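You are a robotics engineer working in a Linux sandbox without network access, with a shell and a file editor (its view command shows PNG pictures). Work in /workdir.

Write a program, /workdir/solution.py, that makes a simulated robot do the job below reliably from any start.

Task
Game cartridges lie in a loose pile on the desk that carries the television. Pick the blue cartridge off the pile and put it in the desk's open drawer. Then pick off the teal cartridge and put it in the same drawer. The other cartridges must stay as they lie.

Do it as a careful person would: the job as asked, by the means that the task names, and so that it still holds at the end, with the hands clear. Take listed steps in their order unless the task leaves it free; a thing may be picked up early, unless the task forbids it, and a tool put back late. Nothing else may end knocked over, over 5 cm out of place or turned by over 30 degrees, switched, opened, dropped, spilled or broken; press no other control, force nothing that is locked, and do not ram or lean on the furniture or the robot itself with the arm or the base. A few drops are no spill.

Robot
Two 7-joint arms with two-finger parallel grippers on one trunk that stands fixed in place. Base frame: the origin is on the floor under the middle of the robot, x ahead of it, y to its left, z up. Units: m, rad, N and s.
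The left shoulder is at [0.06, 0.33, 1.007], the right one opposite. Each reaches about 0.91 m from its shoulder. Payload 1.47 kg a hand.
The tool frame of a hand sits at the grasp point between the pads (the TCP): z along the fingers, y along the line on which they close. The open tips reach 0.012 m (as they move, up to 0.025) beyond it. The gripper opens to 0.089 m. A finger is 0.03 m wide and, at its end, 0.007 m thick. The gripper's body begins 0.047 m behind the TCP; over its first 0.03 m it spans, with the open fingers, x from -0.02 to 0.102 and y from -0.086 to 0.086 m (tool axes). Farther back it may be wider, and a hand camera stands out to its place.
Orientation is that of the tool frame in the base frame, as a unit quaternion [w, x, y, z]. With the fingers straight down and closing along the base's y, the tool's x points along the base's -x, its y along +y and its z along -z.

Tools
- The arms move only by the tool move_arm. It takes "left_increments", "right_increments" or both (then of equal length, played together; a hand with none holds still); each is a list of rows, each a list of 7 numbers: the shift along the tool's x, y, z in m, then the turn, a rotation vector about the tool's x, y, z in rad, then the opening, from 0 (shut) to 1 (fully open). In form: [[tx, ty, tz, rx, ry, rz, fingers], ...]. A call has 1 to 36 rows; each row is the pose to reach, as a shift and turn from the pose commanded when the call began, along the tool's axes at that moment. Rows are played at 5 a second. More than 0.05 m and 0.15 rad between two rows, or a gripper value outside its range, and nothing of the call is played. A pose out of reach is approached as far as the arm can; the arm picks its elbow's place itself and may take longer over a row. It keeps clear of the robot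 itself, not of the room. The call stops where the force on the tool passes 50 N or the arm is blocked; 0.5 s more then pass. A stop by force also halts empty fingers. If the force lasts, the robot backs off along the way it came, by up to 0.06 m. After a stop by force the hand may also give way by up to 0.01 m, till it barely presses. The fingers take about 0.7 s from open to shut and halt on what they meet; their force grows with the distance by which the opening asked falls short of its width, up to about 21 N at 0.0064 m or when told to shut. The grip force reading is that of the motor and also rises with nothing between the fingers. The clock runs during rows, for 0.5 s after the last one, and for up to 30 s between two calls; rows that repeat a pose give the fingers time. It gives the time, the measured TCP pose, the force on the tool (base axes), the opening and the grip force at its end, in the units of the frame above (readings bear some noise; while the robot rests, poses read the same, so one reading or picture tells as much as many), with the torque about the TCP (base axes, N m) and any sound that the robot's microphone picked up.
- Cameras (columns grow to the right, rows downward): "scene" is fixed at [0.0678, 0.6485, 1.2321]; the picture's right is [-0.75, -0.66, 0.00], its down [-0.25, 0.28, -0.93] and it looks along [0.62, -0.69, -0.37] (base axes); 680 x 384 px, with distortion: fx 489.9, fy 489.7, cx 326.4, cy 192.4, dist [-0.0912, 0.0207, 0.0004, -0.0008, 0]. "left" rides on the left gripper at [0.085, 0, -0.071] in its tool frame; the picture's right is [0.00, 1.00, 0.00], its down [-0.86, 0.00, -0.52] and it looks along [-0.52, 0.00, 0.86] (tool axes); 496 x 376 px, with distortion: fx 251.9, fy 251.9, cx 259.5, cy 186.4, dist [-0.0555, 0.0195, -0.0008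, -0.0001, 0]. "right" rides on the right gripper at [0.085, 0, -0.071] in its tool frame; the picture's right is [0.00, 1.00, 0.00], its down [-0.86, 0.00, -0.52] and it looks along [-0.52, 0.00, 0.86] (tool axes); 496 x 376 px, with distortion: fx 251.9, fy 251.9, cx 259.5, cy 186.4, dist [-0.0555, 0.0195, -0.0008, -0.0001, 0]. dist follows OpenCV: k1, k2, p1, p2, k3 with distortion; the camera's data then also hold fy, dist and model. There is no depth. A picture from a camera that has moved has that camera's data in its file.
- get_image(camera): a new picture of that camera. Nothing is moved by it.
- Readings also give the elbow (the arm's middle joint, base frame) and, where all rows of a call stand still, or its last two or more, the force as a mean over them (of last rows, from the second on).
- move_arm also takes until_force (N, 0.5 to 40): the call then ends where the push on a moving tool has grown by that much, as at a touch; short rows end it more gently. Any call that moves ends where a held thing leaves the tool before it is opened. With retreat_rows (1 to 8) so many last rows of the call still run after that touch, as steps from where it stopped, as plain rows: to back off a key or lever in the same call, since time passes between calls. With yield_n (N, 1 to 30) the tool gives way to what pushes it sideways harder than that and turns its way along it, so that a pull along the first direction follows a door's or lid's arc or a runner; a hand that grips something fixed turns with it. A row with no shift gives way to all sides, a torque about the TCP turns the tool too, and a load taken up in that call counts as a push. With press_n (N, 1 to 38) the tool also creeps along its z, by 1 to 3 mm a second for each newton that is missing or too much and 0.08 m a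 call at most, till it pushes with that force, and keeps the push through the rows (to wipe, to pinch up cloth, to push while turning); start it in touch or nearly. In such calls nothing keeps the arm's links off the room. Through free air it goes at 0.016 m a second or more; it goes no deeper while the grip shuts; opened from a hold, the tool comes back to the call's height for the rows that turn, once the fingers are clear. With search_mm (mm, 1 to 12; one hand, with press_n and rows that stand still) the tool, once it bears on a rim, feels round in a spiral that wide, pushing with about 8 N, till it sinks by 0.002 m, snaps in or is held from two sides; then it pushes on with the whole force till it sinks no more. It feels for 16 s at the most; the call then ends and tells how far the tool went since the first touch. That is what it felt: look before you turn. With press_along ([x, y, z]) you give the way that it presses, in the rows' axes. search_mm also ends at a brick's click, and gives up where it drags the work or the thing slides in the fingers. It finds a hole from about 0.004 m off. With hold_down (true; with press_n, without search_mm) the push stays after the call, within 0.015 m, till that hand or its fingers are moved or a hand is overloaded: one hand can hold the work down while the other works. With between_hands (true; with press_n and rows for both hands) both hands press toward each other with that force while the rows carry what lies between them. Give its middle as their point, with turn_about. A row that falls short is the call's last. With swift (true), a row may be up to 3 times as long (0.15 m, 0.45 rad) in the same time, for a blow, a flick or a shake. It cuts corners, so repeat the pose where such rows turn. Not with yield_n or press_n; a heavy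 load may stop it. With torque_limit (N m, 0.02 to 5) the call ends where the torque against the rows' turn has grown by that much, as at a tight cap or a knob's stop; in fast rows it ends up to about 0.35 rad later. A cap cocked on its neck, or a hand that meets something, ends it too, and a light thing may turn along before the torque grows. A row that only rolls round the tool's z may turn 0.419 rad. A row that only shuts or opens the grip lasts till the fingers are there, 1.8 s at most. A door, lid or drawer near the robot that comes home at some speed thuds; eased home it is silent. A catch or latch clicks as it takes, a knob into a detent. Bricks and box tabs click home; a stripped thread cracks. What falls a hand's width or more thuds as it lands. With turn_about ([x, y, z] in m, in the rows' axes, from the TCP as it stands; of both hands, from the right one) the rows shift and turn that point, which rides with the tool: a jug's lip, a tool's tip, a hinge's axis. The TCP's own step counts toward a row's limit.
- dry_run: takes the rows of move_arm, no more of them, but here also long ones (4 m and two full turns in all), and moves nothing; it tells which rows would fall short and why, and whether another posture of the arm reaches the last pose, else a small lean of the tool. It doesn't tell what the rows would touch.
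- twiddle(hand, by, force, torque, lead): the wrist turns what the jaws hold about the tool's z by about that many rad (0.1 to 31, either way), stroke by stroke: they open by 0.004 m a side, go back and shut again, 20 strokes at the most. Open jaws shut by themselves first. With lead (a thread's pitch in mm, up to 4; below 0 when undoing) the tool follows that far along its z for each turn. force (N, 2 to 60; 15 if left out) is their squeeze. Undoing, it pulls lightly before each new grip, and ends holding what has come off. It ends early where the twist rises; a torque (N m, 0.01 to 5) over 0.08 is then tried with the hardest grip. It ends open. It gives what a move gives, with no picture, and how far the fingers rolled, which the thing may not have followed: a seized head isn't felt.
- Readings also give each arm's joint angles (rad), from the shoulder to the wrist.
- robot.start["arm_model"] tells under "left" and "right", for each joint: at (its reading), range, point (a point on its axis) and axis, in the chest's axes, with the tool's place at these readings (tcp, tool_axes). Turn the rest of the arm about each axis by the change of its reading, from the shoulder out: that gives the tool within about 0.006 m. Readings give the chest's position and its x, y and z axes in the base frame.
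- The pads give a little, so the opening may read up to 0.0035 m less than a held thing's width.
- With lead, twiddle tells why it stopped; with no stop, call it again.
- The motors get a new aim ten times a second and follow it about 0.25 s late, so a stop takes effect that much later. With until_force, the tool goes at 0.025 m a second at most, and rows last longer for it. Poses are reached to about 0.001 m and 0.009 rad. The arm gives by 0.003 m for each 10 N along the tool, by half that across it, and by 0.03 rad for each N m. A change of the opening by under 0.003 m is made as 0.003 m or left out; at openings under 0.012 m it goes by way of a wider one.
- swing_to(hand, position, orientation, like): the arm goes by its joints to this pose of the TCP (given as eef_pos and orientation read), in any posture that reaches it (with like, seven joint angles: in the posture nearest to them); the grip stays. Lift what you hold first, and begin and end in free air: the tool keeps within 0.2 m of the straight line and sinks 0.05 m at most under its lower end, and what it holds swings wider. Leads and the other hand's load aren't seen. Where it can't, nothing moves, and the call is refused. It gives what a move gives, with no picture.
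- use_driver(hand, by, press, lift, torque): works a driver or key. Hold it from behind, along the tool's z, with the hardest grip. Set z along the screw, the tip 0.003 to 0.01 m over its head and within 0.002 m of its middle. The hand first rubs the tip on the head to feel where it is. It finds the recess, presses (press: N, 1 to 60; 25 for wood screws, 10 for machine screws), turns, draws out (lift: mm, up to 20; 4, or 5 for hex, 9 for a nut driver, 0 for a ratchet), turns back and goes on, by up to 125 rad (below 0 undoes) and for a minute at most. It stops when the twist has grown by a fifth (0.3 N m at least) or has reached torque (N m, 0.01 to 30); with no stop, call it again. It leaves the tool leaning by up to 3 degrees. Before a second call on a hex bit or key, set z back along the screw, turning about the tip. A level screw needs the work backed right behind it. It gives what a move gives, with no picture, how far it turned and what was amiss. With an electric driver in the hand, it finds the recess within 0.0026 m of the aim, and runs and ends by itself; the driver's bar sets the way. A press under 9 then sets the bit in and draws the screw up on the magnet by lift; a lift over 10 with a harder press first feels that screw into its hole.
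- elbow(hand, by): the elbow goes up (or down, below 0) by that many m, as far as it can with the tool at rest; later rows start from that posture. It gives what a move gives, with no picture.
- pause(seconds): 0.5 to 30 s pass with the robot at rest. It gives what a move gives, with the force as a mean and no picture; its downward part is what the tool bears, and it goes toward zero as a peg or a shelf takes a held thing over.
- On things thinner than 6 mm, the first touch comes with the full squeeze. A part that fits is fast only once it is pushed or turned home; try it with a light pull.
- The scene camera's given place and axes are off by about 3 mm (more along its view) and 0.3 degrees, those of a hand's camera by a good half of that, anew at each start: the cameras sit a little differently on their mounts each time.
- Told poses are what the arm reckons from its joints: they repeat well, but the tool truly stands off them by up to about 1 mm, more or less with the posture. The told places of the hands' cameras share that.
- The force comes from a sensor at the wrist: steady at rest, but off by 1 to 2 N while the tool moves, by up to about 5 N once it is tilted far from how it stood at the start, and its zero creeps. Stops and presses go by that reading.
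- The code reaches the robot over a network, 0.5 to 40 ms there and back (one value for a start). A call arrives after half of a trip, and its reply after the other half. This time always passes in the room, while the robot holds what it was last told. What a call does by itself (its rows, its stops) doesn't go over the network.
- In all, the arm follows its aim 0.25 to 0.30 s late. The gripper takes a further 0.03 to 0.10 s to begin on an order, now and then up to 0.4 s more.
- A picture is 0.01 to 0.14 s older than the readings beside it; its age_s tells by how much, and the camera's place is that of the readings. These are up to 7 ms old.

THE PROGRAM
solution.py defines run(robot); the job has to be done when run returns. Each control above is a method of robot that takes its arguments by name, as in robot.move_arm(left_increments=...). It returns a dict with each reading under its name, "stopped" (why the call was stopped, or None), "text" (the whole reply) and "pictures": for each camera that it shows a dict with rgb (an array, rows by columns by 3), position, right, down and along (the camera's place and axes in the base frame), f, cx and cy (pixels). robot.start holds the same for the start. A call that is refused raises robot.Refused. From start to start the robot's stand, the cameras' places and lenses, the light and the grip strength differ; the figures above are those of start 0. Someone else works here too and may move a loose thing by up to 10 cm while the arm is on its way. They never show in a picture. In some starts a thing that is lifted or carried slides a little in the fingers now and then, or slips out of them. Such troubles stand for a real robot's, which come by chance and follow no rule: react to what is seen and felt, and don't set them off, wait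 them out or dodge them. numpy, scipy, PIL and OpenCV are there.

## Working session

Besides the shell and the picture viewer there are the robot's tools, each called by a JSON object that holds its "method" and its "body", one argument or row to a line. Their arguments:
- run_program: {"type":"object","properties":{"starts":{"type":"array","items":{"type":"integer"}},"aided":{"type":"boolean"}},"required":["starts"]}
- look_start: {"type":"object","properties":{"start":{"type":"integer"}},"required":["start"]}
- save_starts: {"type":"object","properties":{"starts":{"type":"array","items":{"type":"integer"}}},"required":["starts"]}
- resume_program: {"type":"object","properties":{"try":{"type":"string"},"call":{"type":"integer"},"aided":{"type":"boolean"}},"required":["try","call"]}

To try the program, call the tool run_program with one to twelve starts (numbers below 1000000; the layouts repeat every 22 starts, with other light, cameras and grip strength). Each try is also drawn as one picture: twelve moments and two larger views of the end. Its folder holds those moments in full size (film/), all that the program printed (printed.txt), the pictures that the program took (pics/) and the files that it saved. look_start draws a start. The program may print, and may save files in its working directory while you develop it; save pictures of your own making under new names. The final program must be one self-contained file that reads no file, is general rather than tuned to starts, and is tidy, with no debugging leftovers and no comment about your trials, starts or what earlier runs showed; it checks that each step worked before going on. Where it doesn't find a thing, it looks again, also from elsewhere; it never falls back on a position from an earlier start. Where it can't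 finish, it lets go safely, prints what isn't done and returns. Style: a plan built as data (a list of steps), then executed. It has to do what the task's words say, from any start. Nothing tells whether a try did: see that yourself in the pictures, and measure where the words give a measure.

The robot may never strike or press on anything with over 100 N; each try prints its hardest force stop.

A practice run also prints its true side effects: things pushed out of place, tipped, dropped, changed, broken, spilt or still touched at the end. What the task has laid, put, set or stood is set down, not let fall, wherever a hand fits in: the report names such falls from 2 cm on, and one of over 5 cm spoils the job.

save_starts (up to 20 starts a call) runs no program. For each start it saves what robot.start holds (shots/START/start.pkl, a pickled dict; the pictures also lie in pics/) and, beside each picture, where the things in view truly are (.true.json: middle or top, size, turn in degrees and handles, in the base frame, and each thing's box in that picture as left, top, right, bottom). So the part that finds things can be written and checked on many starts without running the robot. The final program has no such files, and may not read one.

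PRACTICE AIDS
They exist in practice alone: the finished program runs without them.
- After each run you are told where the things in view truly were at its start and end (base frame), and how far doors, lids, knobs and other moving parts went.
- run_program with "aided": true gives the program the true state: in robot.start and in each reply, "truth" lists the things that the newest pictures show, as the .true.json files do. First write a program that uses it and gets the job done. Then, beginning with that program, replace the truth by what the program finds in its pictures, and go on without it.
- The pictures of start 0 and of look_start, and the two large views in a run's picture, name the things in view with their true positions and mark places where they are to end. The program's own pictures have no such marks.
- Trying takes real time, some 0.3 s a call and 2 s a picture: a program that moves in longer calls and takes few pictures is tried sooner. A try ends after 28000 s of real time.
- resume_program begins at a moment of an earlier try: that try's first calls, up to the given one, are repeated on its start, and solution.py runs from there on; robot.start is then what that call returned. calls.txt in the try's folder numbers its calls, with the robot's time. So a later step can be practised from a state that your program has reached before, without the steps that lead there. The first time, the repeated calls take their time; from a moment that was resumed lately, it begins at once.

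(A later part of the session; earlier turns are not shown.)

View /workdir/view/a.png

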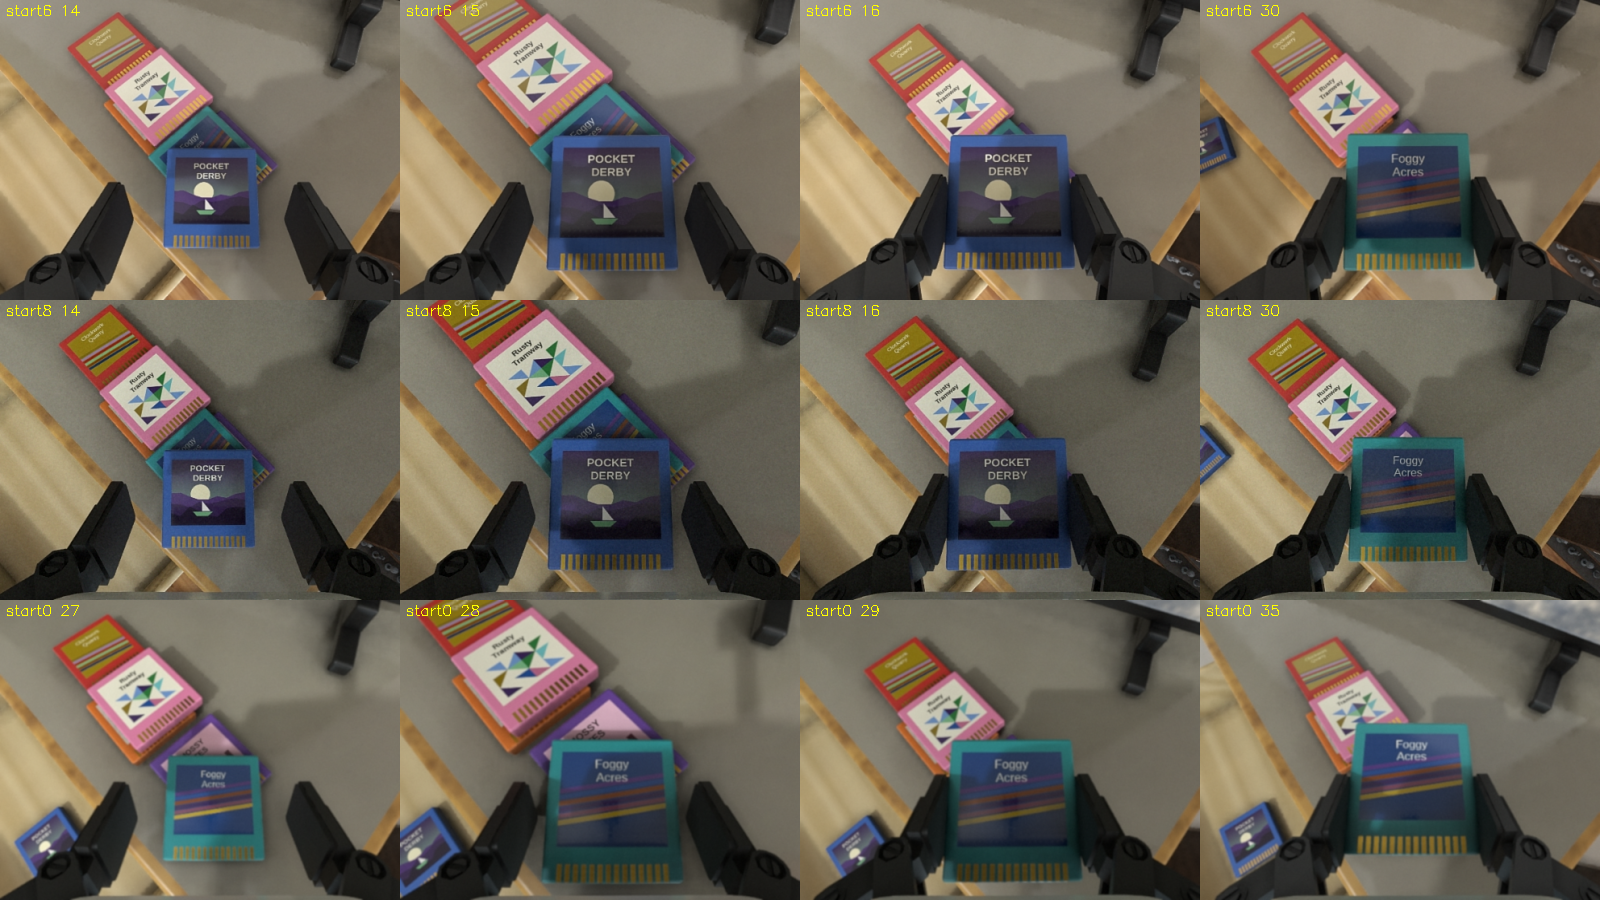

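```bash
cd /workdir && cat q1.py
```

```text
"""Put the blue, then the teal game cartridge from the pile into the desk's open drawer.

The hands lean away from their shoulders to reach, with their cameras on the upper side; each move
goes to the hand that has the most room for it. A cartridge that lies flush on another offers the
fingers only a few millimetres, so it is first laid across a corner of the one below, where they
can pass its whole edge, and only then carried.
"""
from collections import Counter
from contextlib import suppress
from copy import copy
from dataclasses import dataclass, replace
from itertools import combinations, product

import cv2
import numpy as np
from scipy.optimize import least_squares
from scipy.spatial.transform import Rotation

UP = np.array([0.0, 0.0, 1.0])
CARTRIDGE = np.array([0.075, 0.070, 0.012])     # length, width, thickness
THICK = CARTRIDGE[2]
HUES = {"blue": 219.0, "teal": 182.0}           # of the shells, in degrees
SIDE_WALL, FRONT_WALL, DESK_BAND = 0.013, 0.038, 0.017    # wood within the edges that show
USUAL_DEPTH = 0.08                              # of a drawer

OPEN = 0.0887               # the fingers' widest opening
CAMERA_PLACE, CAMERA_TILT = np.array([0.085, 0, -0.071]), np.radians(31)
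POSTURE = [0.3, 0.7, 0.0, 1.4, 0.0, 0.7, -0.7]  # joint angles of either arm: forward, elbow up
TILTS = np.radians(np.arange(32, 53, 4))
SHALLOW, FULL, DEEP = THICK - 0.004, THICK - 0.0015, THICK + 0.0065    # finger tips below the top face
OVERHANG = 0.028            # of a cartridge's middle from its support's, towards the corner
ENOUGH = 0.016              # room to spare beyond which a pose gets no better
TOUCH = 2.5                 # N
TRIES = 6


class Trouble(Exception):
    """A step did not work."""


# ---------------------------------------------------------------- geometry

def level(angle):
    """Horizontal unit vector at this angle from the base's x."""
    return np.array([np.cos(angle), np.sin(angle), 0.0])


def bearing(vector):
    return float(np.arctan2(vector[1], vector[0]))


def wrap(angle, period=2 * np.pi):
    return (angle + period / 2) % period - period / 2


def turned(vector):
    return Rotation.from_rotvec(vector).as_matrix()


def ramp(value, low, high):
    return np.clip((value - low) / (high - low), 0, 1)


def block(xs, ys, zs):
    return np.array(list(product(xs, ys, zs)), float)


def leaning(heading, tilt):
    """Tool axes with the fingers tilted from straight down towards the heading, camera on top."""
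    x = np.cos(tilt) * level(heading) + np.sin(tilt) * UP
    z = np.sin(tilt) * level(heading) - np.cos(tilt) * UP
    return np.stack([x, np.cross(z, x), z], 1)


def tip_reach(opening):
    """How far the finger tips stand beyond the TCP: they swing out as they shut."""
    return np.sqrt(0.055 ** 2 - (opening / 2 - 0.0089) ** 2) - 0.0300


@dataclass
class Box:
    """A cartridge's pose; the columns of axes run along its length, width and thickness."""
    centre: np.ndarray
    axes: np.ndarray
    score: float = 0.0

    def points(self, local):
        return self.centre + local @ self.axes.T

    def corners(self):
        return self.points(block((-.5, .5), (-.5, .5), (-.5, .5)) * CARTRIDGE)

    def moved(self, change):
        return Box(self.centre + change[:3], turned(change[3:6]) @ self.axes, self.score)

    def distance(self, points):
        beyond = np.abs((points - self.centre) @ self.axes) - CARTRIDGE / 2
        return np.linalg.norm(np.maximum(beyond, 0), axis=-1)

    @property
    def yaw(self):
        return bearing(self.axes[:, 0])

    @property
    def slope(self):
        return float(np.arccos(min(1.0, abs(self.axes[2, 2]))))

    @property
    def flat(self):
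        return self.slope < 0.01


def flat_box(centre, yaw):
    return Box(np.array(centre, float), turned(yaw * UP))


def outline(inset, count):
    """Points round a cartridge's top face, so far inside its edge."""
    a, b = CARTRIDGE[:2] / 2 - inset
    t = np.linspace(-1, 1, count, endpoint=False)
    one = np.ones(count)
    x, y = np.r_[a * t, a * one, -a * t, -a * one], np.r_[-b * one, b * t, b * one, -b * t]
    return np.c_[x, y, np.full(4 * count, THICK / 2)]


# ---------------------------------------------------------------- pictures

class View:
    """A white-balanced picture with its camera, and which of its pixels are free to use."""

    def __init__(self, picture):
        self.position = np.array(picture["position"], float)
        self.axes = np.array([picture[k] for k in ("right", "down", "along")], float)
        self.focal = np.array([picture["f"], picture.get("fy", picture["f"])], float)
        self.middle = np.array([picture["cx"], picture["cy"]], float)
        self.dist = np.array(picture.get("dist", np.zeros(5)), float)
        rgb = cv2.GaussianBlur(np.asarray(picture["rgb"], np.float32) / 255, (0, 0), 0.7) + 0.01
        high, low = rgb.max(2), rgb.min(2)
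        grey = (high > 0.3) & (high < 0.97) & (low > 0.78 * high)
        if grey.mean() > 0.04:
            white = np.median(rgb[grey], 0)
            rgb = rgb * (white.mean() / white)
        self.rgb = rgb
        self.hue, self.saturation, self.value = cv2.split(cv2.cvtColor(rgb, cv2.COLOR_RGB2HSV))
        self.free = np.ones(rgb.shape[:2], np.float32)

    def project(self, points):
        local = (points - self.position) @ self.axes.T
        depth = np.maximum(local[..., 2], 1e-3)
        x, y = np.clip(local[..., 0] / depth, -3, 3), np.clip(local[..., 1] / depth, -3, 3)
        k1, k2, p1, p2, k3 = self.dist
        r = x * x + y * y
        gain = 1 + r * (k1 + r * (k2 + r * k3))
        bent = np.stack([x * gain + 2 * p1 * x * y + p2 * (r + 2 * x * x),
                         y * gain + p1 * (r + 2 * y * y) + 2 * p2 * x * y], -1)
        return bent * self.focal + self.middle

    def ray(self, pixel):
        bent = ((np.asarray(pixel, float) - self.middle) / self.focal).reshape(1, 1, 2)
        ray = np.r_[cv2.undistortPoints(bent, np.eye(3), self.dist).ravel(), 1] @ self.axes
        return ray / np.linalg.norm(ray)

    def pixel_size(self, point):
        return float((point - self.position) @ self.axes[2]) / self.focal[0]

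    def silhouette(self, points, grow=0):
        mask = np.zeros(self.free.shape, np.uint8)
        hull = cv2.convexHull(np.round(self.project(points)).astype(np.int32))
        cv2.fillConvexPoly(mask, hull, 1)
        return cv2.dilate(mask, np.ones((2 * grow + 1,) * 2, np.uint8)) > 0

    def hide_fingers(self, tcp, axes, opening):
        for side in (-1, 1):
            inner = side * opening / 2
            finger = block((-.016, .016), (inner, inner + side * .012), (-.02, tip_reach(opening)))
            link = block((-.016, .016), (inner - side * .008, inner + side * .04), (-.055, -.014))
            for part in (finger, link):
                self.free[self.silhouette(tcp + part @ axes.T, 4)] = 0
        self.free[-10:] = 0

    def without(self, box):
        """The same view with this cartridge left out."""
        view = copy(self)
        view.free = self.free * ~self.silhouette(box.corners(), 2)
        return view

    def coloured(self, hue, pale=False):
        """How much each pixel has this hue, from 0 to 1."""
        near = ramp(np.abs(wrap(self.hue - hue, 360)), 24, 12)
        strong = ramp(self.saturation, .12, .26) if pale else ramp(self.saturation, .2, .42)
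        return (near * strong * ramp(self.value, .08, .16)).astype(np.float32)


def sample(image, pixels):
    """The image at these (column, row) places; zero outside it."""
    grid = pixels.reshape(-1, pixels.shape[-2], 2).astype(np.float32)
    values = cv2.remap(image, grid, None, cv2.INTER_LINEAR, borderValue=0)
    return values.reshape(pixels.shape[:-1] + image.shape[2:])


# ---------------------------------------------------------------- finding cartridges

def shell_scores(layers, centres, axes):
    """For many poses: is the rim of the shell's colour, and the ground just beyond it not?"""
    rim, beyond = outline(0.0032, 8), outline(-0.0032, 8)
    total = 0
    for view, colour, free in layers:
        eye = np.einsum("nij,ni->nj", axes, view.position - centres)
        facing = (np.abs(beyond[:, :2]) > CARTRIDGE[:2] / 2) & (beyond[:, :2] * eye[:, None, :2] > 0) \
            & (np.abs(eye[:, None, :2]) > CARTRIDGE[:2] / 2)
        outside = beyond - THICK * facing.any(2)[..., None] * UP
        flank = outline(0, 8) - THICK / 2 * UP
        for local, weight in ((rim, 1.0), (flank, 0.5 * facing.any(2)), (outside, -1.0)):
            pixels = view.project(centres[:, None] + local @ axes.transpose(0, 2, 1))
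            total = total + (weight * (sample(colour, pixels) - 0.3) * sample(free, pixels)).mean(1)
    return total / len(layers)


def search_box(layers, seed, spread, count=1500, rounds=7):
    """Best pose near the seed; spread bounds the shift (3) and the turn (3)."""
    rng = np.random.default_rng(0)
    spread = np.array(spread, float)
    changes = rng.uniform(-1, 1, (3 * count, 6)) * spread
    changes[0] = 0
    step = np.minimum(spread / 4, [.003, .003, .004, .08, .08, .08])
    for _ in range(rounds):
        scores = shell_scores(layers, seed.centre + changes[:, :3], turned(changes[:, 3:]) @ seed.axes)
        best = changes[np.argsort(-scores)[:30]]
        changes = best[rng.integers(0, 30, count)] + rng.normal(size=(count, 6)) * step
        changes[:30] = best
        step = step * 0.7
    return replace(seed.moved(best[0]), score=float(scores.max()))


def edge_points(view, box, reach):
    """Where the picture shows the box's edges: points on the box, their pixels and normals."""
    along = np.linspace(-0.46, 0.46, 16)
    eye = (view.position - box.centre) @ box.axes
    local, tangent = [], []
    for axis, side in product((0, 1), (-1, 1)):
        shows_flank = side * eye[axis] > CARTRIDGE[axis] / 2
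        edge = np.zeros((len(along), 3))
        edge[:, axis], edge[:, 1 - axis], edge[:, 2] = side / 2, along, -.5 if shows_flank else .5
        local.append(edge * CARTRIDGE)
        tangent.append(np.tile(np.eye(3)[1 - axis] * 1e-3, (len(along), 1)))
    local, tangent = np.vstack(local), np.vstack(tangent)
    pixels = view.project(box.points(local))
    normal = (view.project(box.points(local + tangent)) - pixels) @ [[0, 1], [-1, 0]]
    normal /= np.linalg.norm(normal, axis=1)[:, None]
    normal *= np.sign(((pixels - view.project(box.centre)) * normal).sum(1))[:, None]
    steps = np.arange(-reach - 1, reach + 1.01, 0.25)
    line = pixels[:, None] + steps[:, None] * normal[:, None]
    profile = sample(view.rgb, line)
    profile = profile - 0.6 * profile.mean(2, keepdims=True)
    change = np.linalg.norm(profile[:, 8:] - profile[:, :-8], axis=2)
    peak = change.argmax(1)
    seen = sample(view.free, line).min(1) > 0.99
    found = seen & (change.max(1) > 0.03) & (peak > 0) & (peak < change.shape[1] - 1)
    targets = pixels + steps[4 + peak][:, None] * normal
    return local[found], targets[found], normal[found], int(seen.sum())


def snap_to_edges(views, box, free):
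    """Refine the free ones of the pose's six numbers; the score is the share of edge that fits."""
    def change(values):
        full = np.zeros(6)
        full[free] = values
        return full

    def misfit(values):
        moved = box.moved(change(values))
        return np.concatenate([((view.project(moved.points(local)) - targets) * normal).sum(1)
                               for view, (local, targets, normal, _) in zip(views, edges)])

    for reach in (4, 3, 2.5):
        edges = [edge_points(view, box, reach) for view in views]
        if sum(len(edge[0]) for edge in edges) < 12:
            return replace(box, score=0.0)
        fit = least_squares(misfit, np.zeros(len(free)), loss="cauchy", f_scale=0.6,
                            x_scale=np.array([1, 1, 1, 25, 25, 25])[free] * 1e-3)
        box = box.moved(change(fit.x))
    return replace(box, score=float((np.abs(fit.fun) < 1.0).sum() / sum(edge[3] for edge in edges)))


def colour_layers(views, hue):
    return [(view, view.coloured(hue), view.free) for view in views]


def spot_cartridge(views, hue):
    """The rough pose of what has a cartridge's shape and this hue in two of the views, or None."""
    blobs = []
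    for layer in colour_layers(views, hue):
        view, colour, free = layer
        mask = cv2.morphologyEx((colour * free > 0.5).astype(np.uint8), cv2.MORPH_CLOSE, np.ones((3, 3)))
        contours = cv2.findContours(mask, cv2.RETR_EXTERNAL, cv2.CHAIN_APPROX_SIMPLE)[0]
        blobs.append([(layer, view.ray(middle), 2 * radius)
                      for middle, radius in map(cv2.minEnclosingCircle, contours) if radius > 6])
    boxes = []
    for first, second in combinations(blobs, 2):
        for pair in product(first, second):
            layers, rays, sizes = zip(*pair)
            eyes = [layer[0].position for layer in layers]
            across = [np.eye(3) - np.outer(ray, ray) for ray in rays]
            point = np.linalg.lstsq(sum(across), sum(a @ eye for a, eye in zip(across, eyes)), rcond=None)[0]
            sizes = [layer[0].pixel_size(point) * size for layer, size in zip(layers, sizes)]
            meet = np.linalg.norm(across[0] @ (point - eyes[0])) < 0.015
            if meet and 0.05 < min(sizes) and max(sizes) < 0.14 and np.linalg.norm(point[:2]) < 1.2:
                boxes.append(search_box(layers, flat_box(point, 0), [.02, .02, .025, 0, 0, np.pi / 2], 700, 5))
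    return max((box for box in boxes if box.score > 0.42), key=lambda box: box.score, default=None)


def measure_cartridge(views, hue, rough):
    """The exact pose from near views, or None if no such cartridge lies there."""
    layers = colour_layers(views, hue)
    start = flat_box(rough.centre, rough.yaw)
    flat = search_box(layers, start, [.02, .02, .015, 0, 0, np.pi / 4])
    askew = search_box(layers, flat, [.008, .008, .008, .5, .5, .15], rounds=9)
    fits = []
    for box, free in ((flat, [0, 1, 2, 5]), (askew, [0, 1, 2, 3, 4, 5])):
        spread = [.004, .004, .004, 0, 0, .04]
        ways = [search_box(layers, replace(box, axes=box.axes @ turned(quarter * UP)), spread, 300, 5)
                for quarter in (0, np.pi / 2)]
        fits.append(max((snap_to_edges(views, way, free) for way in ways), key=lambda fit: fit.score))
    flat, askew = fits
    best = askew if askew.slope > 0.09 and askew.score > flat.score + 0.04 else flat
    shell = shell_scores(layers, best.centre[None], best.axes[None])[0]
    return best if best.score > 0.45 and shell > 0.35 else None


def follow_cartridge(view, hue, box, spread):
    """The pose in one close view, changed only as far as spread allows; None if it isn't there."""
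    rough = search_box(colour_layers([view], hue), box, spread, 300, 6)
    fit = snap_to_edges([view], rough, np.flatnonzero(spread))
    return fit if rough.score > 0.3 and fit.score > 0.3 else None


def measure_support(views, box):
    """The cartridge, of any hue, that the box lies on. It scores 0 if it is only supposed."""
    views = [view.without(box) for view in views]
    beneath = flat_box(box.centre - THICK * UP, box.yaw)
    fits = [(0.0, beneath)]
    for hue in range(0, 360, 20):
        layers = [(view, view.coloured(hue, pale=True), view.free) for view in views]
        rough = search_box(layers, beneath, [.035, .035, 0, 0, 0, np.pi / 2], 700)
        if rough.score > 0.22 and rough.distance(beneath.centre) == 0:
            for quarter in (0, np.pi / 2):
                fit = snap_to_edges(views, replace(rough, axes=rough.axes @ turned(quarter * UP)), [0, 1, 5])
                fits.append((rough.score + 0.2 * fit.score, replace(fit, score=rough.score)))
    return max(fits, key=lambda fit: fit[0])[1]
```

```bash
cd /workdir && cat q2.py q3.py
```

```text
# ---------------------------------------------------------------- finding the drawer

@dataclass
class Drawer:
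    """The open part of the drawer. Its axes run across it, towards the desk and up."""
    middle: np.ndarray
    axes: np.ndarray
    half: np.ndarray        # of the free opening, across and towards the desk
    rim: float              # heights of the side walls, the front, the desk's top and the floor
    front: float
    top: float
    floor: float

    def local(self, points):
        return (points - self.middle) @ self.axes

    def holds(self, box):
        across, inward, height = self.local(box.centre)
        return abs(across) < self.half[0] and inward > -self.half[1] and self.floor - .02 < height < self.rim

    def room(self, points):
        """How far each set of points stays from the walls and the desk, on its way down as well."""
        across, inward, height = np.moveaxis(self.local(points), -1, 0)
        sides = ((self.half[0] - np.abs(across), self.rim), (self.half[1] + inward, self.front),
                 (self.half[1] - inward, self.top))
        return np.min([np.hypot(np.maximum(gap, 0), np.maximum(height - top, 0)) for gap, top in sides],
                      (0, -1))


def pale_wood(view):
    return ramp(view.hue, 28, 35) * ramp(view.hue, 62, 52) * ramp(view.saturation, .12, .2)


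def grey(view):
    return ramp(view.saturation, .28, .18) * ramp(view.value, .1, .2)


def beyond_drawer(view):
    return 1 - np.maximum(pale_wood(view), grey(view) * ramp(view.value, .45, .6))


def level_edge(layers, middle, angle, reach, heights):
    """The level edge, facing this way from the middle, where the layers' mask begins.

    Gives its contrast, its distance from the middle and its height.
    """
    distances = np.arange(0.03, 0.32, 0.002)
    points = (middle * [1, 1, 0] + heights[:, None, None, None] * UP + distances[:, None, None] * level(angle)
              + np.linspace(-reach, reach, 12)[:, None] * level(angle + np.pi / 2))
    contrast = 0
    for view, mask in layers:
        pixels = view.project(points)
        value, seen = sample(mask, pixels), sample(view.free, pixels)
        rise = value[:, 4:] + value[:, 3:-1] - value[:, 1:-3] - value[:, :-4]
        contrast = contrast + (rise * seen[:, 4:] * seen[:, :-4]).mean(2) / (2 * len(layers))
    row, column = np.unravel_index(contrast.argmax(), contrast.shape)
    return contrast[row, column], distances[column + 2], heights[row]


def desk_edge(views, middle, angles, heights):
    """Which way from the drawer's middle the desk's top begins: the angle, and that edge."""
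    layers = [(view, grey(view)) for view in views]
    edges = [(angle, level_edge(layers, middle, angle, 0.16, heights)) for angle in angles]
    return max(edges, key=lambda edge: edge[1][0])


def spot_drawer(views, pile):
    """The rough middle of the widest patch of pale wood below the pile, and the way to the desk."""
    steps = np.arange(-0.6, 0.6, 0.005)
    points = pile + block(steps, steps, (-0.07,)).reshape(len(steps), len(steps), 3)
    wood, seen = 0, 0
    for view in views:
        pixels = view.project(points)
        wood = wood + sample(np.maximum(pale_wood(view), 0.4 * grey(view)) * view.free, pixels)
        seen = seen + sample(view.free, pixels)
    patch = cv2.GaussianBlur(wood / np.maximum(seen, 2), (0, 0), 2) > 0.65
    depth = cv2.distanceTransform(patch.astype(np.uint8), cv2.DIST_L2, 5) * 0.005
    if depth.max() < 0.045:
        raise Trouble("no open drawer is in view")
    middle = points[depth > 0.7 * depth.max()].mean(0)
    angles = bearing(pile - middle) + np.radians(np.arange(-75, 76, 3))
    return middle, desk_edge(views, middle, angles, pile[2] + np.arange(-.06, 0, .008))[0]


def measure_drawer(views, middle, angle):
    """The drawer from views above it; its floor is only a guess until it has been felt."""
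    heights = middle[2] + np.arange(-.06, .07, .003)
    angle, desk = desk_edge(views, middle, angle + np.radians(np.arange(-6, 6.1, .5)), heights)
    layers = [(view, beyond_drawer(view)) for view in views]
    front = level_edge(layers, middle, angle + np.pi, 0.1, heights)
    ends = np.array([-front[1] + FRONT_WALL, desk[1] - DESK_BAND])
    middle = (middle + ends.mean() * level(angle)) * [1, 1, 0]
    right, left = (level_edge(layers, middle, angle + way, 0.08, heights) for way in (-np.pi / 2, np.pi / 2))
    if min(edge[0] for edge in (desk, front, right, left)) < 0.3 or abs(right[2] - left[2]) > 0.025:
        raise Trouble("the drawer's rim doesn't show clearly")
    axes = turned((angle - np.pi / 2) * UP)
    half = np.array([(right[1] + left[1]) / 2 - SIDE_WALL, np.ptp(ends) / 2])
    rim = (right[2] + left[2]) / 2
    return Drawer(middle + axes[:, 0] * (right[1] - left[1]) / 2, axes, half, rim, front[2], desk[2],
                  rim - USUAL_DEPTH)


# ---------------------------------------------------------------- the hands

# Outermost points of a hand, in its tool frame: fingers, knuckles, body, connector, camera.
HAND = np.vstack([block((.015,), (-.052, .052), (.012, -.02)),
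                  block((-.012, .012), (-.084, .084), (-.04, -.055, -.07)),
                  block((-.026, .026), (-.047, .047), (-.047,)),
                  block((-.04, .04), (-.047, 0, .047), (-.09, -.12, -.15, -.18)),
                  block((-.058,), (-.018, .018), (-.083, -.095, -.108, -.12)),
                  block((.06, .104), (-.025, .025), (-.055, -.09))])


def lowest_corner(opening):
    """Midway between the lowest corners of a leaning hand's fingers, in its tool frame."""
    return np.array([-0.015, 0, tip_reach(opening)])


class Hand:
    def __init__(self, robot, side):
        self.robot, self.side = robot, side
        self.asked = OPEN
        self.grip = None
        self.unseen = 0.0       # by how much things have felt higher than its camera shows them
        self.read(robot.start)
        model = robot.start["arm_model"][side]
        shoulder, elbow, wrist = np.array(model["point"])[[1, 3, 4]]
        self.shoulder = robot.start["chest position"] + shoulder @ np.array(robot.start["chest axes"])
        self.length = np.linalg.norm(elbow - shoulder) + np.linalg.norm(wrist - elbow)
        self.wrist = np.array(model["tool_axes"]) @ (wrist - model["tcp"])
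        way = np.sign(self.shoulder[1])
        self.rest = np.array([0.45, 0.37 * way, 1.15]), leaning(np.radians(-35 * way), np.radians(66))

    def read(self, reply):
        w, *xyz = reply[self.side + "_orientation"]
        self.position = np.array(reply[self.side + "_eef_pos"], float)
        self.axes = Rotation.from_quat([*xyz, w]).as_matrix()
        self.opening = reply[self.side + "_opening"]
        self.squeeze = reply[self.side + "_grasp_force"]

    def slack(self, positions, axes):
        """How much reach the arm has left at these poses."""
        x, y, z = np.moveaxis((positions - self.shoulder) @ axes, -1, 0)
        return self.length - np.hypot(z + self.wrist[2], np.hypot(x, y) - np.hypot(*self.wrist[:2]))

    def heading_to(self, point):
        return bearing(point - self.shoulder)

    def holds(self):
        return self.grip is not None and abs(self.opening - self.grip.width) < 0.0045 and self.squeeze > 5

    def play(self, path, step, hold=0, **options):
        """Go through the poses of the path; tells why the arm stopped early, if it did."""
        poses, (position, axes) = [], (self.position, self.axes)
        for goal, goal_axes in path:
            turn = Rotation.from_matrix(axes.T @ goal_axes).as_rotvec()
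            count = int(max(np.linalg.norm(goal - position) / step, np.linalg.norm(turn) / 0.11)) + 1
            poses += [(position + (goal - position) * part, axes @ turned(turn * part))
                      for part in np.arange(1, count + 1) / count]
            position, axes = goal, goal_axes
        poses += poses[-1:] * hold
        for first in range(0, len(poses), 36):
            rows = [np.r_[(position - self.position) @ self.axes,
                          Rotation.from_matrix(self.axes.T @ axes).as_rotvec(), self.asked / OPEN].tolist()
                    for position, axes in poses[first:first + 36]]
            reply = self.robot.move_arm(**{self.side + "_increments": rows}, **options)
            self.read(reply)
            if self.grip and not self.holds():
                self.grip = None
                raise Trouble("the cartridge is no longer between the fingers")
            if reply["stopped"]:
                return reply["stopped"]
        return None

    def move(self, *path, step=0.04):
        """Go through free air."""
        stopped = self.play(path, step)
        if stopped or np.linalg.norm(self.position - path[-1][0]) > 0.012:
            raise Trouble(f"the {self.side} hand didn't get where it should: {stopped or 'out of reach'}")

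    def swing(self, position, axes):
        """Go by the joints, high above the furniture, and arrive with the elbow up."""
        x, y, z, w = Rotation.from_matrix(axes).as_quat().tolist()
        reply = self.robot.swing_to(hand=self.side, position=position.tolist(), orientation=[w, x, y, z],
                                    like=POSTURE)
        self.read(reply)
        if reply["stopped"]:
            raise Trouble(f"the {self.side} arm was stopped: {reply['stopped']}")

    def lower(self, position):
        """Go gently towards the position; tells whether something was touched on the way."""
        return bool(self.play([(position, self.axes)], 0.003, until_force=TOUCH))

    def rise(self, height):
        if self.position[2] < height - 0.002:
            self.move((np.r_[self.position[:2], height], self.axes), step=0.03)

    def fingers(self, opening):
        self.asked = min(opening, OPEN)
        self.play([(self.position, self.axes)], 1, hold=4)

    def shut(self, grip):
        self.fingers(grip.width - 0.012)
        self.grip = grip
        if not self.holds():
            raise Trouble(f"the fingers shut to {self.opening:.3f} m without a hold on the cartridge")

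    def let_go(self):
        self.grip = None
        self.fingers(OPEN)

    def look(self):
        view = View(self.robot.get_image(camera=self.side)["pictures"][self.side])
        view.position += self.unseen * UP
        view.hide_fingers(self.position, self.axes, self.opening)
        return view

    def viewpoint(self, eye, target, heading):
        """The pose that shows the target from eye, or from as near to it as the arm reaches."""
        sight = target - eye
        axes = leaning(heading, CAMERA_TILT - 0.09 + np.arctan2(sight @ level(heading), -sight[2]))
        position = eye - axes @ CAMERA_PLACE
        for _ in range(3):
            position -= level(self.heading_to(position)) * max(0.008 - self.slack(position, axes), 0)
        return position, axes


# ---------------------------------------------------------------- choosing grips and places

@dataclass
class Grip:
    """How a hand takes a cartridge: heading and tilt in its frame, and where the finger tips go."""
    hand: Hand
    heading: float
    tilt: float
    back: float     # behind the cartridge's middle
    depth: float    # below its top face

    @property
    def width(self):
        return float(np.abs(level(self.heading + np.pi / 2)) @ CARTRIDGE)

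    def pose(self, box):
        axes = leaning(self.heading, self.tilt)
        tips = -self.back * level(self.heading) + (THICK / 2 - self.depth) * UP
        return box.points(tips - axes @ lowest_corner(self.width)), box.axes @ axes

    def passes(self, box, support):
        """Whether the parts of the fingers that reach under the cartridge miss its support."""
        under = self.depth - THICK
        sides = np.outer((-1, 1), (self.width / 2, .044, .052)).ravel()
        ends = np.array([-np.tan(self.tilt), 0, 1 / np.tan(self.tilt)]) * under - self.back
        wedge = block(ends, sides, (-THICK,)) @ turned(self.heading * UP).T
        return support.distance(box.points(wedge)).min() > 0.006

    def room(self, drawer, box):
        """The least of what is to spare in reach and round the hand."""
        position, axes = self.pose(box)
        return min(self.hand.slack(position, axes) + 0.006, drawer.room(position + HAND @ axes.T), ENOUGH)

    def drawback(self):
        """Tells grips of equal room apart: across the width, moderately tilted and central is best."""
        return (self.width - CARTRIDGE[1]) * 4 + abs(self.tilt - 0.68) * 0.005 + self.back * 0.2


def grips(hands, box, backs, depth):
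    for hand, heading, tilt, back in product(hands, np.arange(4) * np.pi / 2, TILTS, backs):
        if abs(wrap(box.yaw + heading - hand.heading_to(box.centre))) < 1.2:
            yield Grip(hand, heading, tilt, back, depth)


def place_in(drawer, grip, others, pile):
    """The room at, and the pose of, the best place in the drawer: it fills from the far end."""
    height = drawer.floor + max(THICK, grip.depth) - THICK / 2
    across, inward = (np.arange(-half + .04, half - .04, step) for half, step in zip(drawer.half, (.01, .005)))
    centres = drawer.middle + block(across, inward, (height,)) @ drawer.axes.T
    places = []
    for heading in grip.hand.heading_to(drawer.middle) + np.radians(np.arange(-60, 61, 10)):
        box = flat_box(np.zeros(3), heading - grip.heading)
        position, axes = grip.pose(box)
        points = centres[:, None] + np.vstack([position + HAND @ axes.T, box.points(outline(0, 4))])
        room = np.min([drawer.room(points), grip.hand.slack(centres + position, axes) + 0.006]
                      + [other.distance(points).min(1) for other in others], 0).clip(max=ENOUGH)
        merit = room + 0.01 * np.linalg.norm(centres - pile, axis=1)
        best = merit.argmax()
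        places.append((merit[best], room[best], replace(box, centre=centres[best])))
    return max(places, key=lambda place: place[0])[1:]


def across_corner(support, grip):
    """Where the gripped cartridge lies across the support's nearest corner, along the diagonal."""
    corners = support.points(block((-.5, .5), (-.5, .5), (0,)) * CARTRIDGE)
    heading = bearing(support.centre - min(corners, key=np.linalg.norm))
    return flat_box(support.centre - OVERHANG * level(heading) + THICK * UP, heading - grip.heading)
```

```bash
cd /workdir && cat q4.py; cat build.sh dev.py lg.py ed.py sh3.py
```

```text
# ---------------------------------------------------------------- the job

class Job:
    """The steps, and what they have found out so far."""

    def __init__(self, robot):
        self.robot = robot
        self.hands = [Hand(robot, side) for side in ("left", "right")]
        self.hand = None        # the one that is away from its rest
        self.views = []         # of the whole room
        self.pile = self.drawer = None
        self.boxes = {}         # by colour: where the cartridges were last seen or laid
        self.eased = dict.fromkeys(HUES, 0)
        self.seen_by = self.support = self.taken_from = self.place = None

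    # -- moving about

    def clear_height(self):
        return self.pile[2] + 0.06

    def use(self, hand, point):
        """Bring this hand out over the point, once the other has gone to its rest."""
        if self.hand is not hand:
            self.withdraw()
            self.hand = hand
            over = np.r_[point[:2], self.pile[2]]
            hand.swing(*hand.viewpoint(over + 0.25 * UP - 0.04 * level(hand.heading_to(point)), over,
                                       hand.heading_to(point)))
        return hand

    def nearest_hand(self, point):
        return self.use(min(self.hands, key=lambda hand: np.linalg.norm(point - hand.shoulder)), point)

    def withdraw(self):
        if self.hand:
            self.hand.rise(self.clear_height() + 0.07)
            self.hand.swing(*self.hand.rest)
            self.hand = None

    def come_down(self, position, axes, gap):
        """Go over the pose, then straight down till the gap is left."""
        above = np.r_[position[:2], max(self.clear_height(), position[2] + gap)], axes
        self.hand.move(above, above, (position + gap * UP, axes), step=0.03)

    def recover(self):
        """After a trouble: lay back what is held, open the fingers and rise into free air."""
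        hand = self.hand
        if hand is None:
            return
        if hand.holds():
            position, axes = self.taken_from
            hand.rise(self.clear_height())
            self.come_down(position, axes, 0.03)
            hand.lower(position - 0.004 * UP)
        hand.let_go()
        hand.rise(self.clear_height())

    # -- looking

    def survey(self, hue):
        """Look over the room from the hands' rests, turning aside until such a cartridge shows."""
        self.withdraw()
        for aside, steeper in np.radians([(0, 0), (30, 0), (-30, 0), (0, 30)]):
            self.views = [View(self.robot.get_image(camera="scene")["pictures"]["scene"])]
            for hand in self.hands:
                position, axes = hand.rest
                if aside or steeper:
                    hand.swing(position, turned(aside * UP) @ axes @ turned([0, -steeper, 0]))
                self.views.append(hand.look())
            box = spot_cartridge(self.views, hue)
            if box:
                return box
        return None

    def close_views(self, point):
        """Two views from above the point and one from the robot's side of it."""
        hand = self.nearest_hand(point)
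        hand.rise(self.clear_height())
        heading = hand.heading_to(point)
        over = np.r_[point[:2], max(point[2], self.drawer.top + 0.02)]
        eyes = np.array([(-.13, 0, .18), (-.025, .035, .2), (-.025, -.035, .2)]) @ turned(heading * UP).T
        views = []
        for eye in eyes:
            hand.move(hand.viewpoint(over + eye, point, heading))
            views.append(hand.look())
        return views

    def guesses(self, colour):
        """Where to look for a cartridge, the likeliest place first."""
        drawer = self.drawer
        if colour in self.boxes:
            yield self.boxes[colour].centre
        yield self.pile
        for across in (-0.45, 0.45):
            yield drawer.middle + across * drawer.half[0] * drawer.axes[:, 0] + drawer.floor * UP
        box = self.survey(HUES[colour])
        if box:
            yield box.centre

    def locate(self, colour):
        """Measure the cartridge wherever it lies; gives the views that show it."""
        hue = HUES[colour]
        for point in self.guesses(colour):
            views = self.close_views(point)
            box = measure_cartridge(views, hue, flat_box(point, 0))
            rough = None if box else spot_cartridge(views, hue)
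            if rough:
                views = self.close_views(rough.centre)
                box = measure_cartridge(views, hue, rough)
            if box:
                self.boxes[colour], self.seen_by = box, self.hand
                return views
        raise Trouble(f"the {colour} cartridge is nowhere to be seen")

    def confirm(self, colour):
        """One more look from where the hand is: the cartridge must still lie there."""
        box = self.boxes[colour]
        seen = follow_cartridge(self.hand.look(), HUES[colour], box, [.012, .012, 0, 0, 0, .1])
        if seen is None or np.linalg.norm(seen.centre - box.centre) > 0.012:
            raise Trouble(f"the {colour} cartridge isn't where it was")
        self.boxes[colour] = seen

    # -- gripping

    def stowed(self, colour):
        return [box for other, box in self.boxes.items() if other != colour and self.drawer.holds(box)]

    def deep_grips(self, colour):
        box = self.boxes[colour]
        return [grip for grip in grips(self.hands, box, (.008, .014, .02), DEEP)
                if self.support.score > 0.38 and grip.passes(box, self.support) and grip.room(self.drawer, box) > 0.008]

    def feel_top(self, colour, grip):
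        """Touch the cartridge's top with half-shut fingers, to know its height exactly."""
        hand, box = self.hand, self.boxes[colour]
        hand.fingers(OPEN / 2)
        position, axes = replace(grip, depth=0).pose(box)
        position = position + axes @ (lowest_corner(grip.width) - lowest_corner(hand.opening))
        hand.move((position + 0.012 * UP, axes), step=0.02)
        if not hand.lower(position - 0.010 * UP):
            raise Trouble(f"the fingers don't feel the {colour} cartridge")
        top = (hand.position + hand.axes @ lowest_corner(hand.opening))[2] + 0.0005
        error = top - THICK / 2 - box.centre[2]
        self.seen_by.unseen += error
        self.boxes[colour] = replace(box, centre=box.centre + error * UP)
        if self.support:
            self.support = replace(self.support, centre=self.support.centre + error * UP)
        hand.rise(hand.position[2] + 0.006)
        hand.fingers(OPEN)

    def take(self, colour, grip):
        hand = self.use(grip.hand, self.boxes[colour].centre)
        self.come_down(*grip.pose(self.boxes[colour]), 0.04)
        self.confirm(colour)
        if grip.depth < THICK and self.boxes[colour].flat:
            self.feel_top(colour, grip)
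        position, axes = grip.pose(self.boxes[colour])
        hand.move((position + (grip.depth + 0.002) * UP, axes), step=0.02)
        if hand.lower(position) and hand.position[2] - position[2] > 0.004:
            raise Trouble(f"the fingers meet something beside the {colour} cartridge")
        self.confirm(colour)
        hand.shut(grip)
        self.taken_from = hand.position, hand.axes

    def set_down(self, position):
        hand = self.hand
        if not hand.lower(position - 0.008 * UP) or hand.position[2] - position[2] > 0.016:
            raise Trouble("nothing bears the cartridge at the height expected")
        hand.let_go()
        hand.rise(self.clear_height())

    # -- the steps

    def get_ready(self):
        for hand in self.hands:
            hand.rise(hand.rest[0][2])
            hand.swing(*hand.rest)

    def find_pile(self):
        box = self.survey(HUES["blue"])
        if box is None:
            raise Trouble("no blue cartridge is in view")
        self.pile = box.centre

    def find_drawer(self):
        middle, angle = spot_drawer(self.views, self.pile)
        hand = self.nearest_hand(middle)
        heading = hand.heading_to(middle)
        heading += wrap(angle - heading, np.pi / 2)
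        eyes = np.array([(-.08, .07, .38), (-.08, -.07, .38), (.03, 0, .38)]) @ turned(heading * UP).T
        hand.rise(self.clear_height() + 0.07)
        views = []
        for eye in eyes:
            hand.swing(*hand.viewpoint(middle + eye, middle, heading))
            views.append(hand.look())
        self.drawer = measure_drawer(views, middle, angle)

    def feel_floor(self):
        """Lower an empty hand into the drawer, where the first cartridge is to go."""
        drawer = self.drawer
        trials = [Grip(hand, 0, TILTS[2], 0.008, DEEP) for hand in self.hands]
        room, place, grip = max(((*place_in(drawer, grip, [], self.pile), grip) for grip in trials),
                                key=lambda trial: trial[0])
        if room < 0.005:
            raise Trouble("neither hand has room in the drawer")
        hand = self.use(grip.hand, place.centre)
        position, axes = grip.pose(place)
        self.come_down(position, axes, USUAL_DEPTH)
        touched = hand.lower(position - 0.04 * UP)
        floor = (hand.position + hand.axes @ lowest_corner(hand.opening))[2]
        hand.rise(self.clear_height())
        if not touched or floor > drawer.rim - 0.04:
            raise Trouble("the drawer's floor isn't where it should be")
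        drawer.floor = floor

    def find(self, colour):
        views = self.locate(colour)
        box, self.support = self.boxes[colour], None
        if box.flat and box.centre[2] > self.drawer.top + 0.75 * THICK:
            self.support = measure_support(views, box)

    def ease_out(self, colour):
        """Lay the cartridge across a corner of its support, unless the fingers have room already."""
        if self.support is None or self.deep_grips(colour) or self.eased[colour] >= 3:
            return
        box, drawer = self.boxes[colour], self.drawer
        grip = max(grips(self.hands, box, (0,), SHALLOW), key=lambda grip: min(
            grip.room(drawer, box), grip.room(drawer, across_corner(self.support, grip))) - grip.drawback())
        self.take(colour, grip)
        hand = self.hand
        place = across_corner(self.support, grip)
        position, axes = grip.pose(place)
        lift = 0.008 * UP
        hand.move((hand.position + lift, hand.axes), (position + lift, hand.axes), (position + lift, axes), step=0.015)
        self.boxes[colour] = place
        self.set_down(position)
        self.eased[colour] += 1
        self.find(colour)

    def pick(self, colour):
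        box, drawer = self.boxes[colour], self.drawer
        options = self.deep_grips(colour) if self.support else list(grips(self.hands, box, (0,), FULL))
        if not options and self.eased[colour] < 3:
            raise Trouble(f"the fingers have no room beside the {colour} cartridge")
        choices = []
        for grip in options or grips(self.hands, box, (0,), SHALLOW):
            if grip.room(drawer, box) > 0.005:
                room, place = place_in(drawer, grip, self.stowed(colour), self.pile)
                choices.append((min(room, grip.room(drawer, box)), grip, place))
        choices = [choice for choice in choices if choice[0] > 0.005]
        if not choices:
            raise Trouble(f"neither hand can bring the {colour} cartridge into the drawer")
        _, grip, self.place = max(choices, key=lambda choice: choice[0] - choice[1].drawback())
        self.take(colour, grip)
        hand = self.hand
        inward = 0.35 * (self.support.centre - box.centre) * [1, 1, 0] if self.support else 0
        hand.move((hand.position + 0.012 * UP, hand.axes),
                  (np.r_[hand.position[:2], self.clear_height()] + inward, hand.axes), step=0.02)
        hand.look()

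    def put(self, colour):
        position, axes = self.hand.grip.pose(self.place)
        self.come_down(position, axes, 0.02)
        self.boxes[colour] = self.place
        self.set_down(position)

    def check(self, colour):
        self.locate(colour)
        if not self.drawer.holds(self.boxes[colour]):
            raise Trouble(f"the {colour} cartridge doesn't lie in the drawer")


@dataclass
class Step:
    text: str
    action: str                 # a method of Job
    arguments: tuple = ()
    again_from: str = ""        # the step to go back to if this one fails; by default itself


def make_plan():
    plan = [Step("bring the hands into position", "get_ready"),
            Step("find the pile", "find_pile"),
            Step("find the open drawer", "find_drawer"),
            Step("feel the drawer's floor", "feel_floor", (), "find the open drawer")]
    for colour in HUES:
        find = f"find the {colour} cartridge"
        plan += [Step(find, "find", (colour,)),
                 Step(f"ease the {colour} cartridge out", "ease_out", (colour,), find),
                 Step(f"pick the {colour} cartridge off the pile", "pick", (colour,), find),
                 Step(f"put the {colour} cartridge in the drawer", "put", (colour,), find),
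                 Step(f"see that the {colour} cartridge lies in the drawer", "check", (colour,), find)]
    return plan + [Step("take the hands clear", "withdraw")]


def execute(plan, job):
    """Run the steps, going back after a trouble; gives those that are left undone."""
    failures = (Trouble, job.robot.Refused)
    texts = [step.text for step in plan]
    tries = Counter()
    index = 0
    while index < len(plan):
        step = plan[index]
        try:
            getattr(job, step.action)(*step.arguments)
            index += 1
        except failures as trouble:
            print(f"Could not {step.text}: {trouble}.")
            with suppress(*failures):
                job.recover()
            index = texts.index(step.again_from or step.text)
            tries[index] += 1
            if tries[index] >= TRIES:
                with suppress(*failures):
                    job.withdraw()
                break
    return texts[index:]


def run(robot):
    undone = execute(make_plan(), Job(robot))
    print("Not done: " + "; ".join(undone) + "." if undone else "Both cartridges lie in the drawer.")
cat q1.py q2.py q3.py q4.py > prog.py
cat prog.py dev.py $1 > solution.py
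python3 -c "import solution"


# ======== development wrapper
import pickle, time, traceback
_run = run
class _Log:
    def __init__(s, r):
        s.r = r; s.start = r.start; s.Refused = r.Refused; s.log = []; s.st = dict(r.start); s.f = open('log.txt', 'w', buffering=1); s.tag = ''; s.cpu = time.process_time()
    def say(s, *a): print(*a, file=s.f)
    def __getattr__(s, name):
        def call(**k):
            cpu = time.process_time() - s.cpu
            o = getattr(s.r, name)(**k); s.cpu = time.process_time()
            who = [f.name for f in traceback.extract_stack()[:-1] if f.name not in ('run', 'execute', 'play', 'move', '<listcomp>', 'w', 'look')]
            who = who[max(i for i, n in enumerate(who) if n in _STEPS):] if any(n in _STEPS for n in who) else who[-2:]
            if name == 'get_image':
                s.log.append(dict(tag='/'.join(who), step=s.tag, cam=k['camera'], pic=o['pictures'][k['camera']], truth=o.get('truth'), st={a: b for a, b in s.st.items() if a not in ('pictures', 'truth')}))
                s.say('  pic', len(s.log) - 1, k['camera'], '/'.join(who), 'cpu %.1f' % cpu)
            else:
                s.st.update(o); h = k.get('hand') or ('left' if 'left_increments' in k else 'right')
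                s.say('  %s %s t%.1f' % (h[0], '/'.join(who), o['time_s']), o[h + '_eef_pos'], 'op', o[h + '_opening'], o[h + '_grasp_force'], 'F', o[h + '_wrist_force'], 'q', np.round(o[h + '_joint angles'], 1).tolist(), 'cpu %.1f' % cpu, (o['stopped'] or '')[:70])
            T = [(t['centre'], t['yaw'], t['tilt']) for t in o.get('truth') or [] if t['name'] == 'game cartridge']
            if T and T != getattr(s, 'T', 0): s.T = T; s.say('    TRUE', T)
            return o
        return call
_STEPS = [st.action for st in make_plan()] + ['recover']
def _b(b): return None if b is None else '%s yaw%.1f sl%.1f sc%.2f' % (np.round(b.centre, 4).tolist(), np.degrees(wrap(b.yaw, np.pi)), np.degrees(b.slope), b.score)
def run(robot):
    L = _Log(robot); g = globals()
    def spy(owner, name, show):
        f = owner[name] if isinstance(owner, dict) else getattr(owner, name)
        def w(*a, **k):
            if name in _STEPS: L.tag = name + str(a[1:]); L.say('STEP', name, a[1:])
            try: r = f(*a, **k)
            except Trouble as e:
                L.say('TROUBLE', name, e); raise
            if show: L.say('  >', name, show(r, a))
            return r
        owner.__setitem__(name, w) if isinstance(owner, dict) else setattr(owner, name, w)
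    for n in ('spot_cartridge', 'measure_cartridge', 'measure_support', 'follow_cartridge'): spy(g, n, lambda r, a: _b(r))
    spy(g, 'measure_drawer', lambda d, a: (np.round(d.middle, 3), np.round(d.half, 3), round(np.degrees(bearing(d.axes[:, 1])), 1), np.round([d.rim, d.front, d.top], 3)))
    spy(Job, 'take', lambda r, a: (a[2].hand.side, np.round(np.degrees([a[2].heading, a[2].tilt])), a[2].back, a[2].depth, _b(a[0].boxes[a[1]]), _b(a[0].place)))
    for n in set(_STEPS): spy(Job, n, None)
    if 'HOOK' in g: HOOK(L)
    try: _run(L)
    finally: pickle.dump(L.log, open('log.pkl', 'wb'))
import sys,re
run=sys.argv[1];a=int(sys.argv[2]) if len(sys.argv)>2 else 0;b=int(sys.argv[3]) if len(sys.argv)>3 else 9999
full='-q' in sys.argv
for i,l in enumerate(open(f'runs/{run}/log.txt')):
    if not a<=i<b: continue
    l=l.rstrip()
    if 'withdraw' in l or 'viewpoint' in l or ('close_views' in l and 'cpu 0.0' in l) or 'get_ready' in l or 'survey' in l: continue
    if 'TRUE' in l:
        T=eval(l.split('TRUE')[1]);l='    TRUE '+' '.join('%d,%d,%d/%d%s'%(*[round(1000*x) for x in c],y,'' if t==90 else '/t%d'%t) for c,y,t in T)
    if not full:l=re.sub(r' q \[.*?\]','',l)
    l=l.replace(' cpu 0.0','').replace('stopped in row','st').replace('the force on the tool changed by as muc','touch')
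    print(i,l)
def sub(f,a,b):
    s=open(f).read();assert s.count(a)==1,(f,a,s.count(a));open(f,'w').write(s.replace(a,b))
def between(f,a,b,new):
    s=open(f).read();i=s.index(a);j=s.index(b,i);open(f,'w').write(s[:i]+new+s[j:])
import sys,pickle,cv2,numpy as np
# usage: run:idx,idx run:idx ... ; crop centre and zoom
z=float(sys.argv[1]);rows=[]
for a in sys.argv[2:]:
    r,ids=a.split(':');L=pickle.load(open(f'runs/{r}/log.pkl','rb'));ims=[]
    for i in map(int,ids.split(',')):
        im=L[i]['pic']['rgb'];w,h=int(400/z),int(300/z)
        if z>1: im=im[175-h//2:175+h//2,255-w//2:255+w//2]
        im=cv2.resize(im,(400,300),interpolation=cv2.INTER_CUBIC if z>1 else cv2.INTER_AREA).copy()
        cv2.putText(im,f'{r[4:]} {i}',(5,15),0,0.5,(255,255,0),1);ims.append(im)
    rows.append(np.hstack(ims))
W=max(r.shape[1] for r in rows)
cv2.imwrite('view/a.png',np.vstack([np.pad(r,((0,0),(0,W-r.shape[1]),(0,0))) for r in rows])[...,::-1])
```

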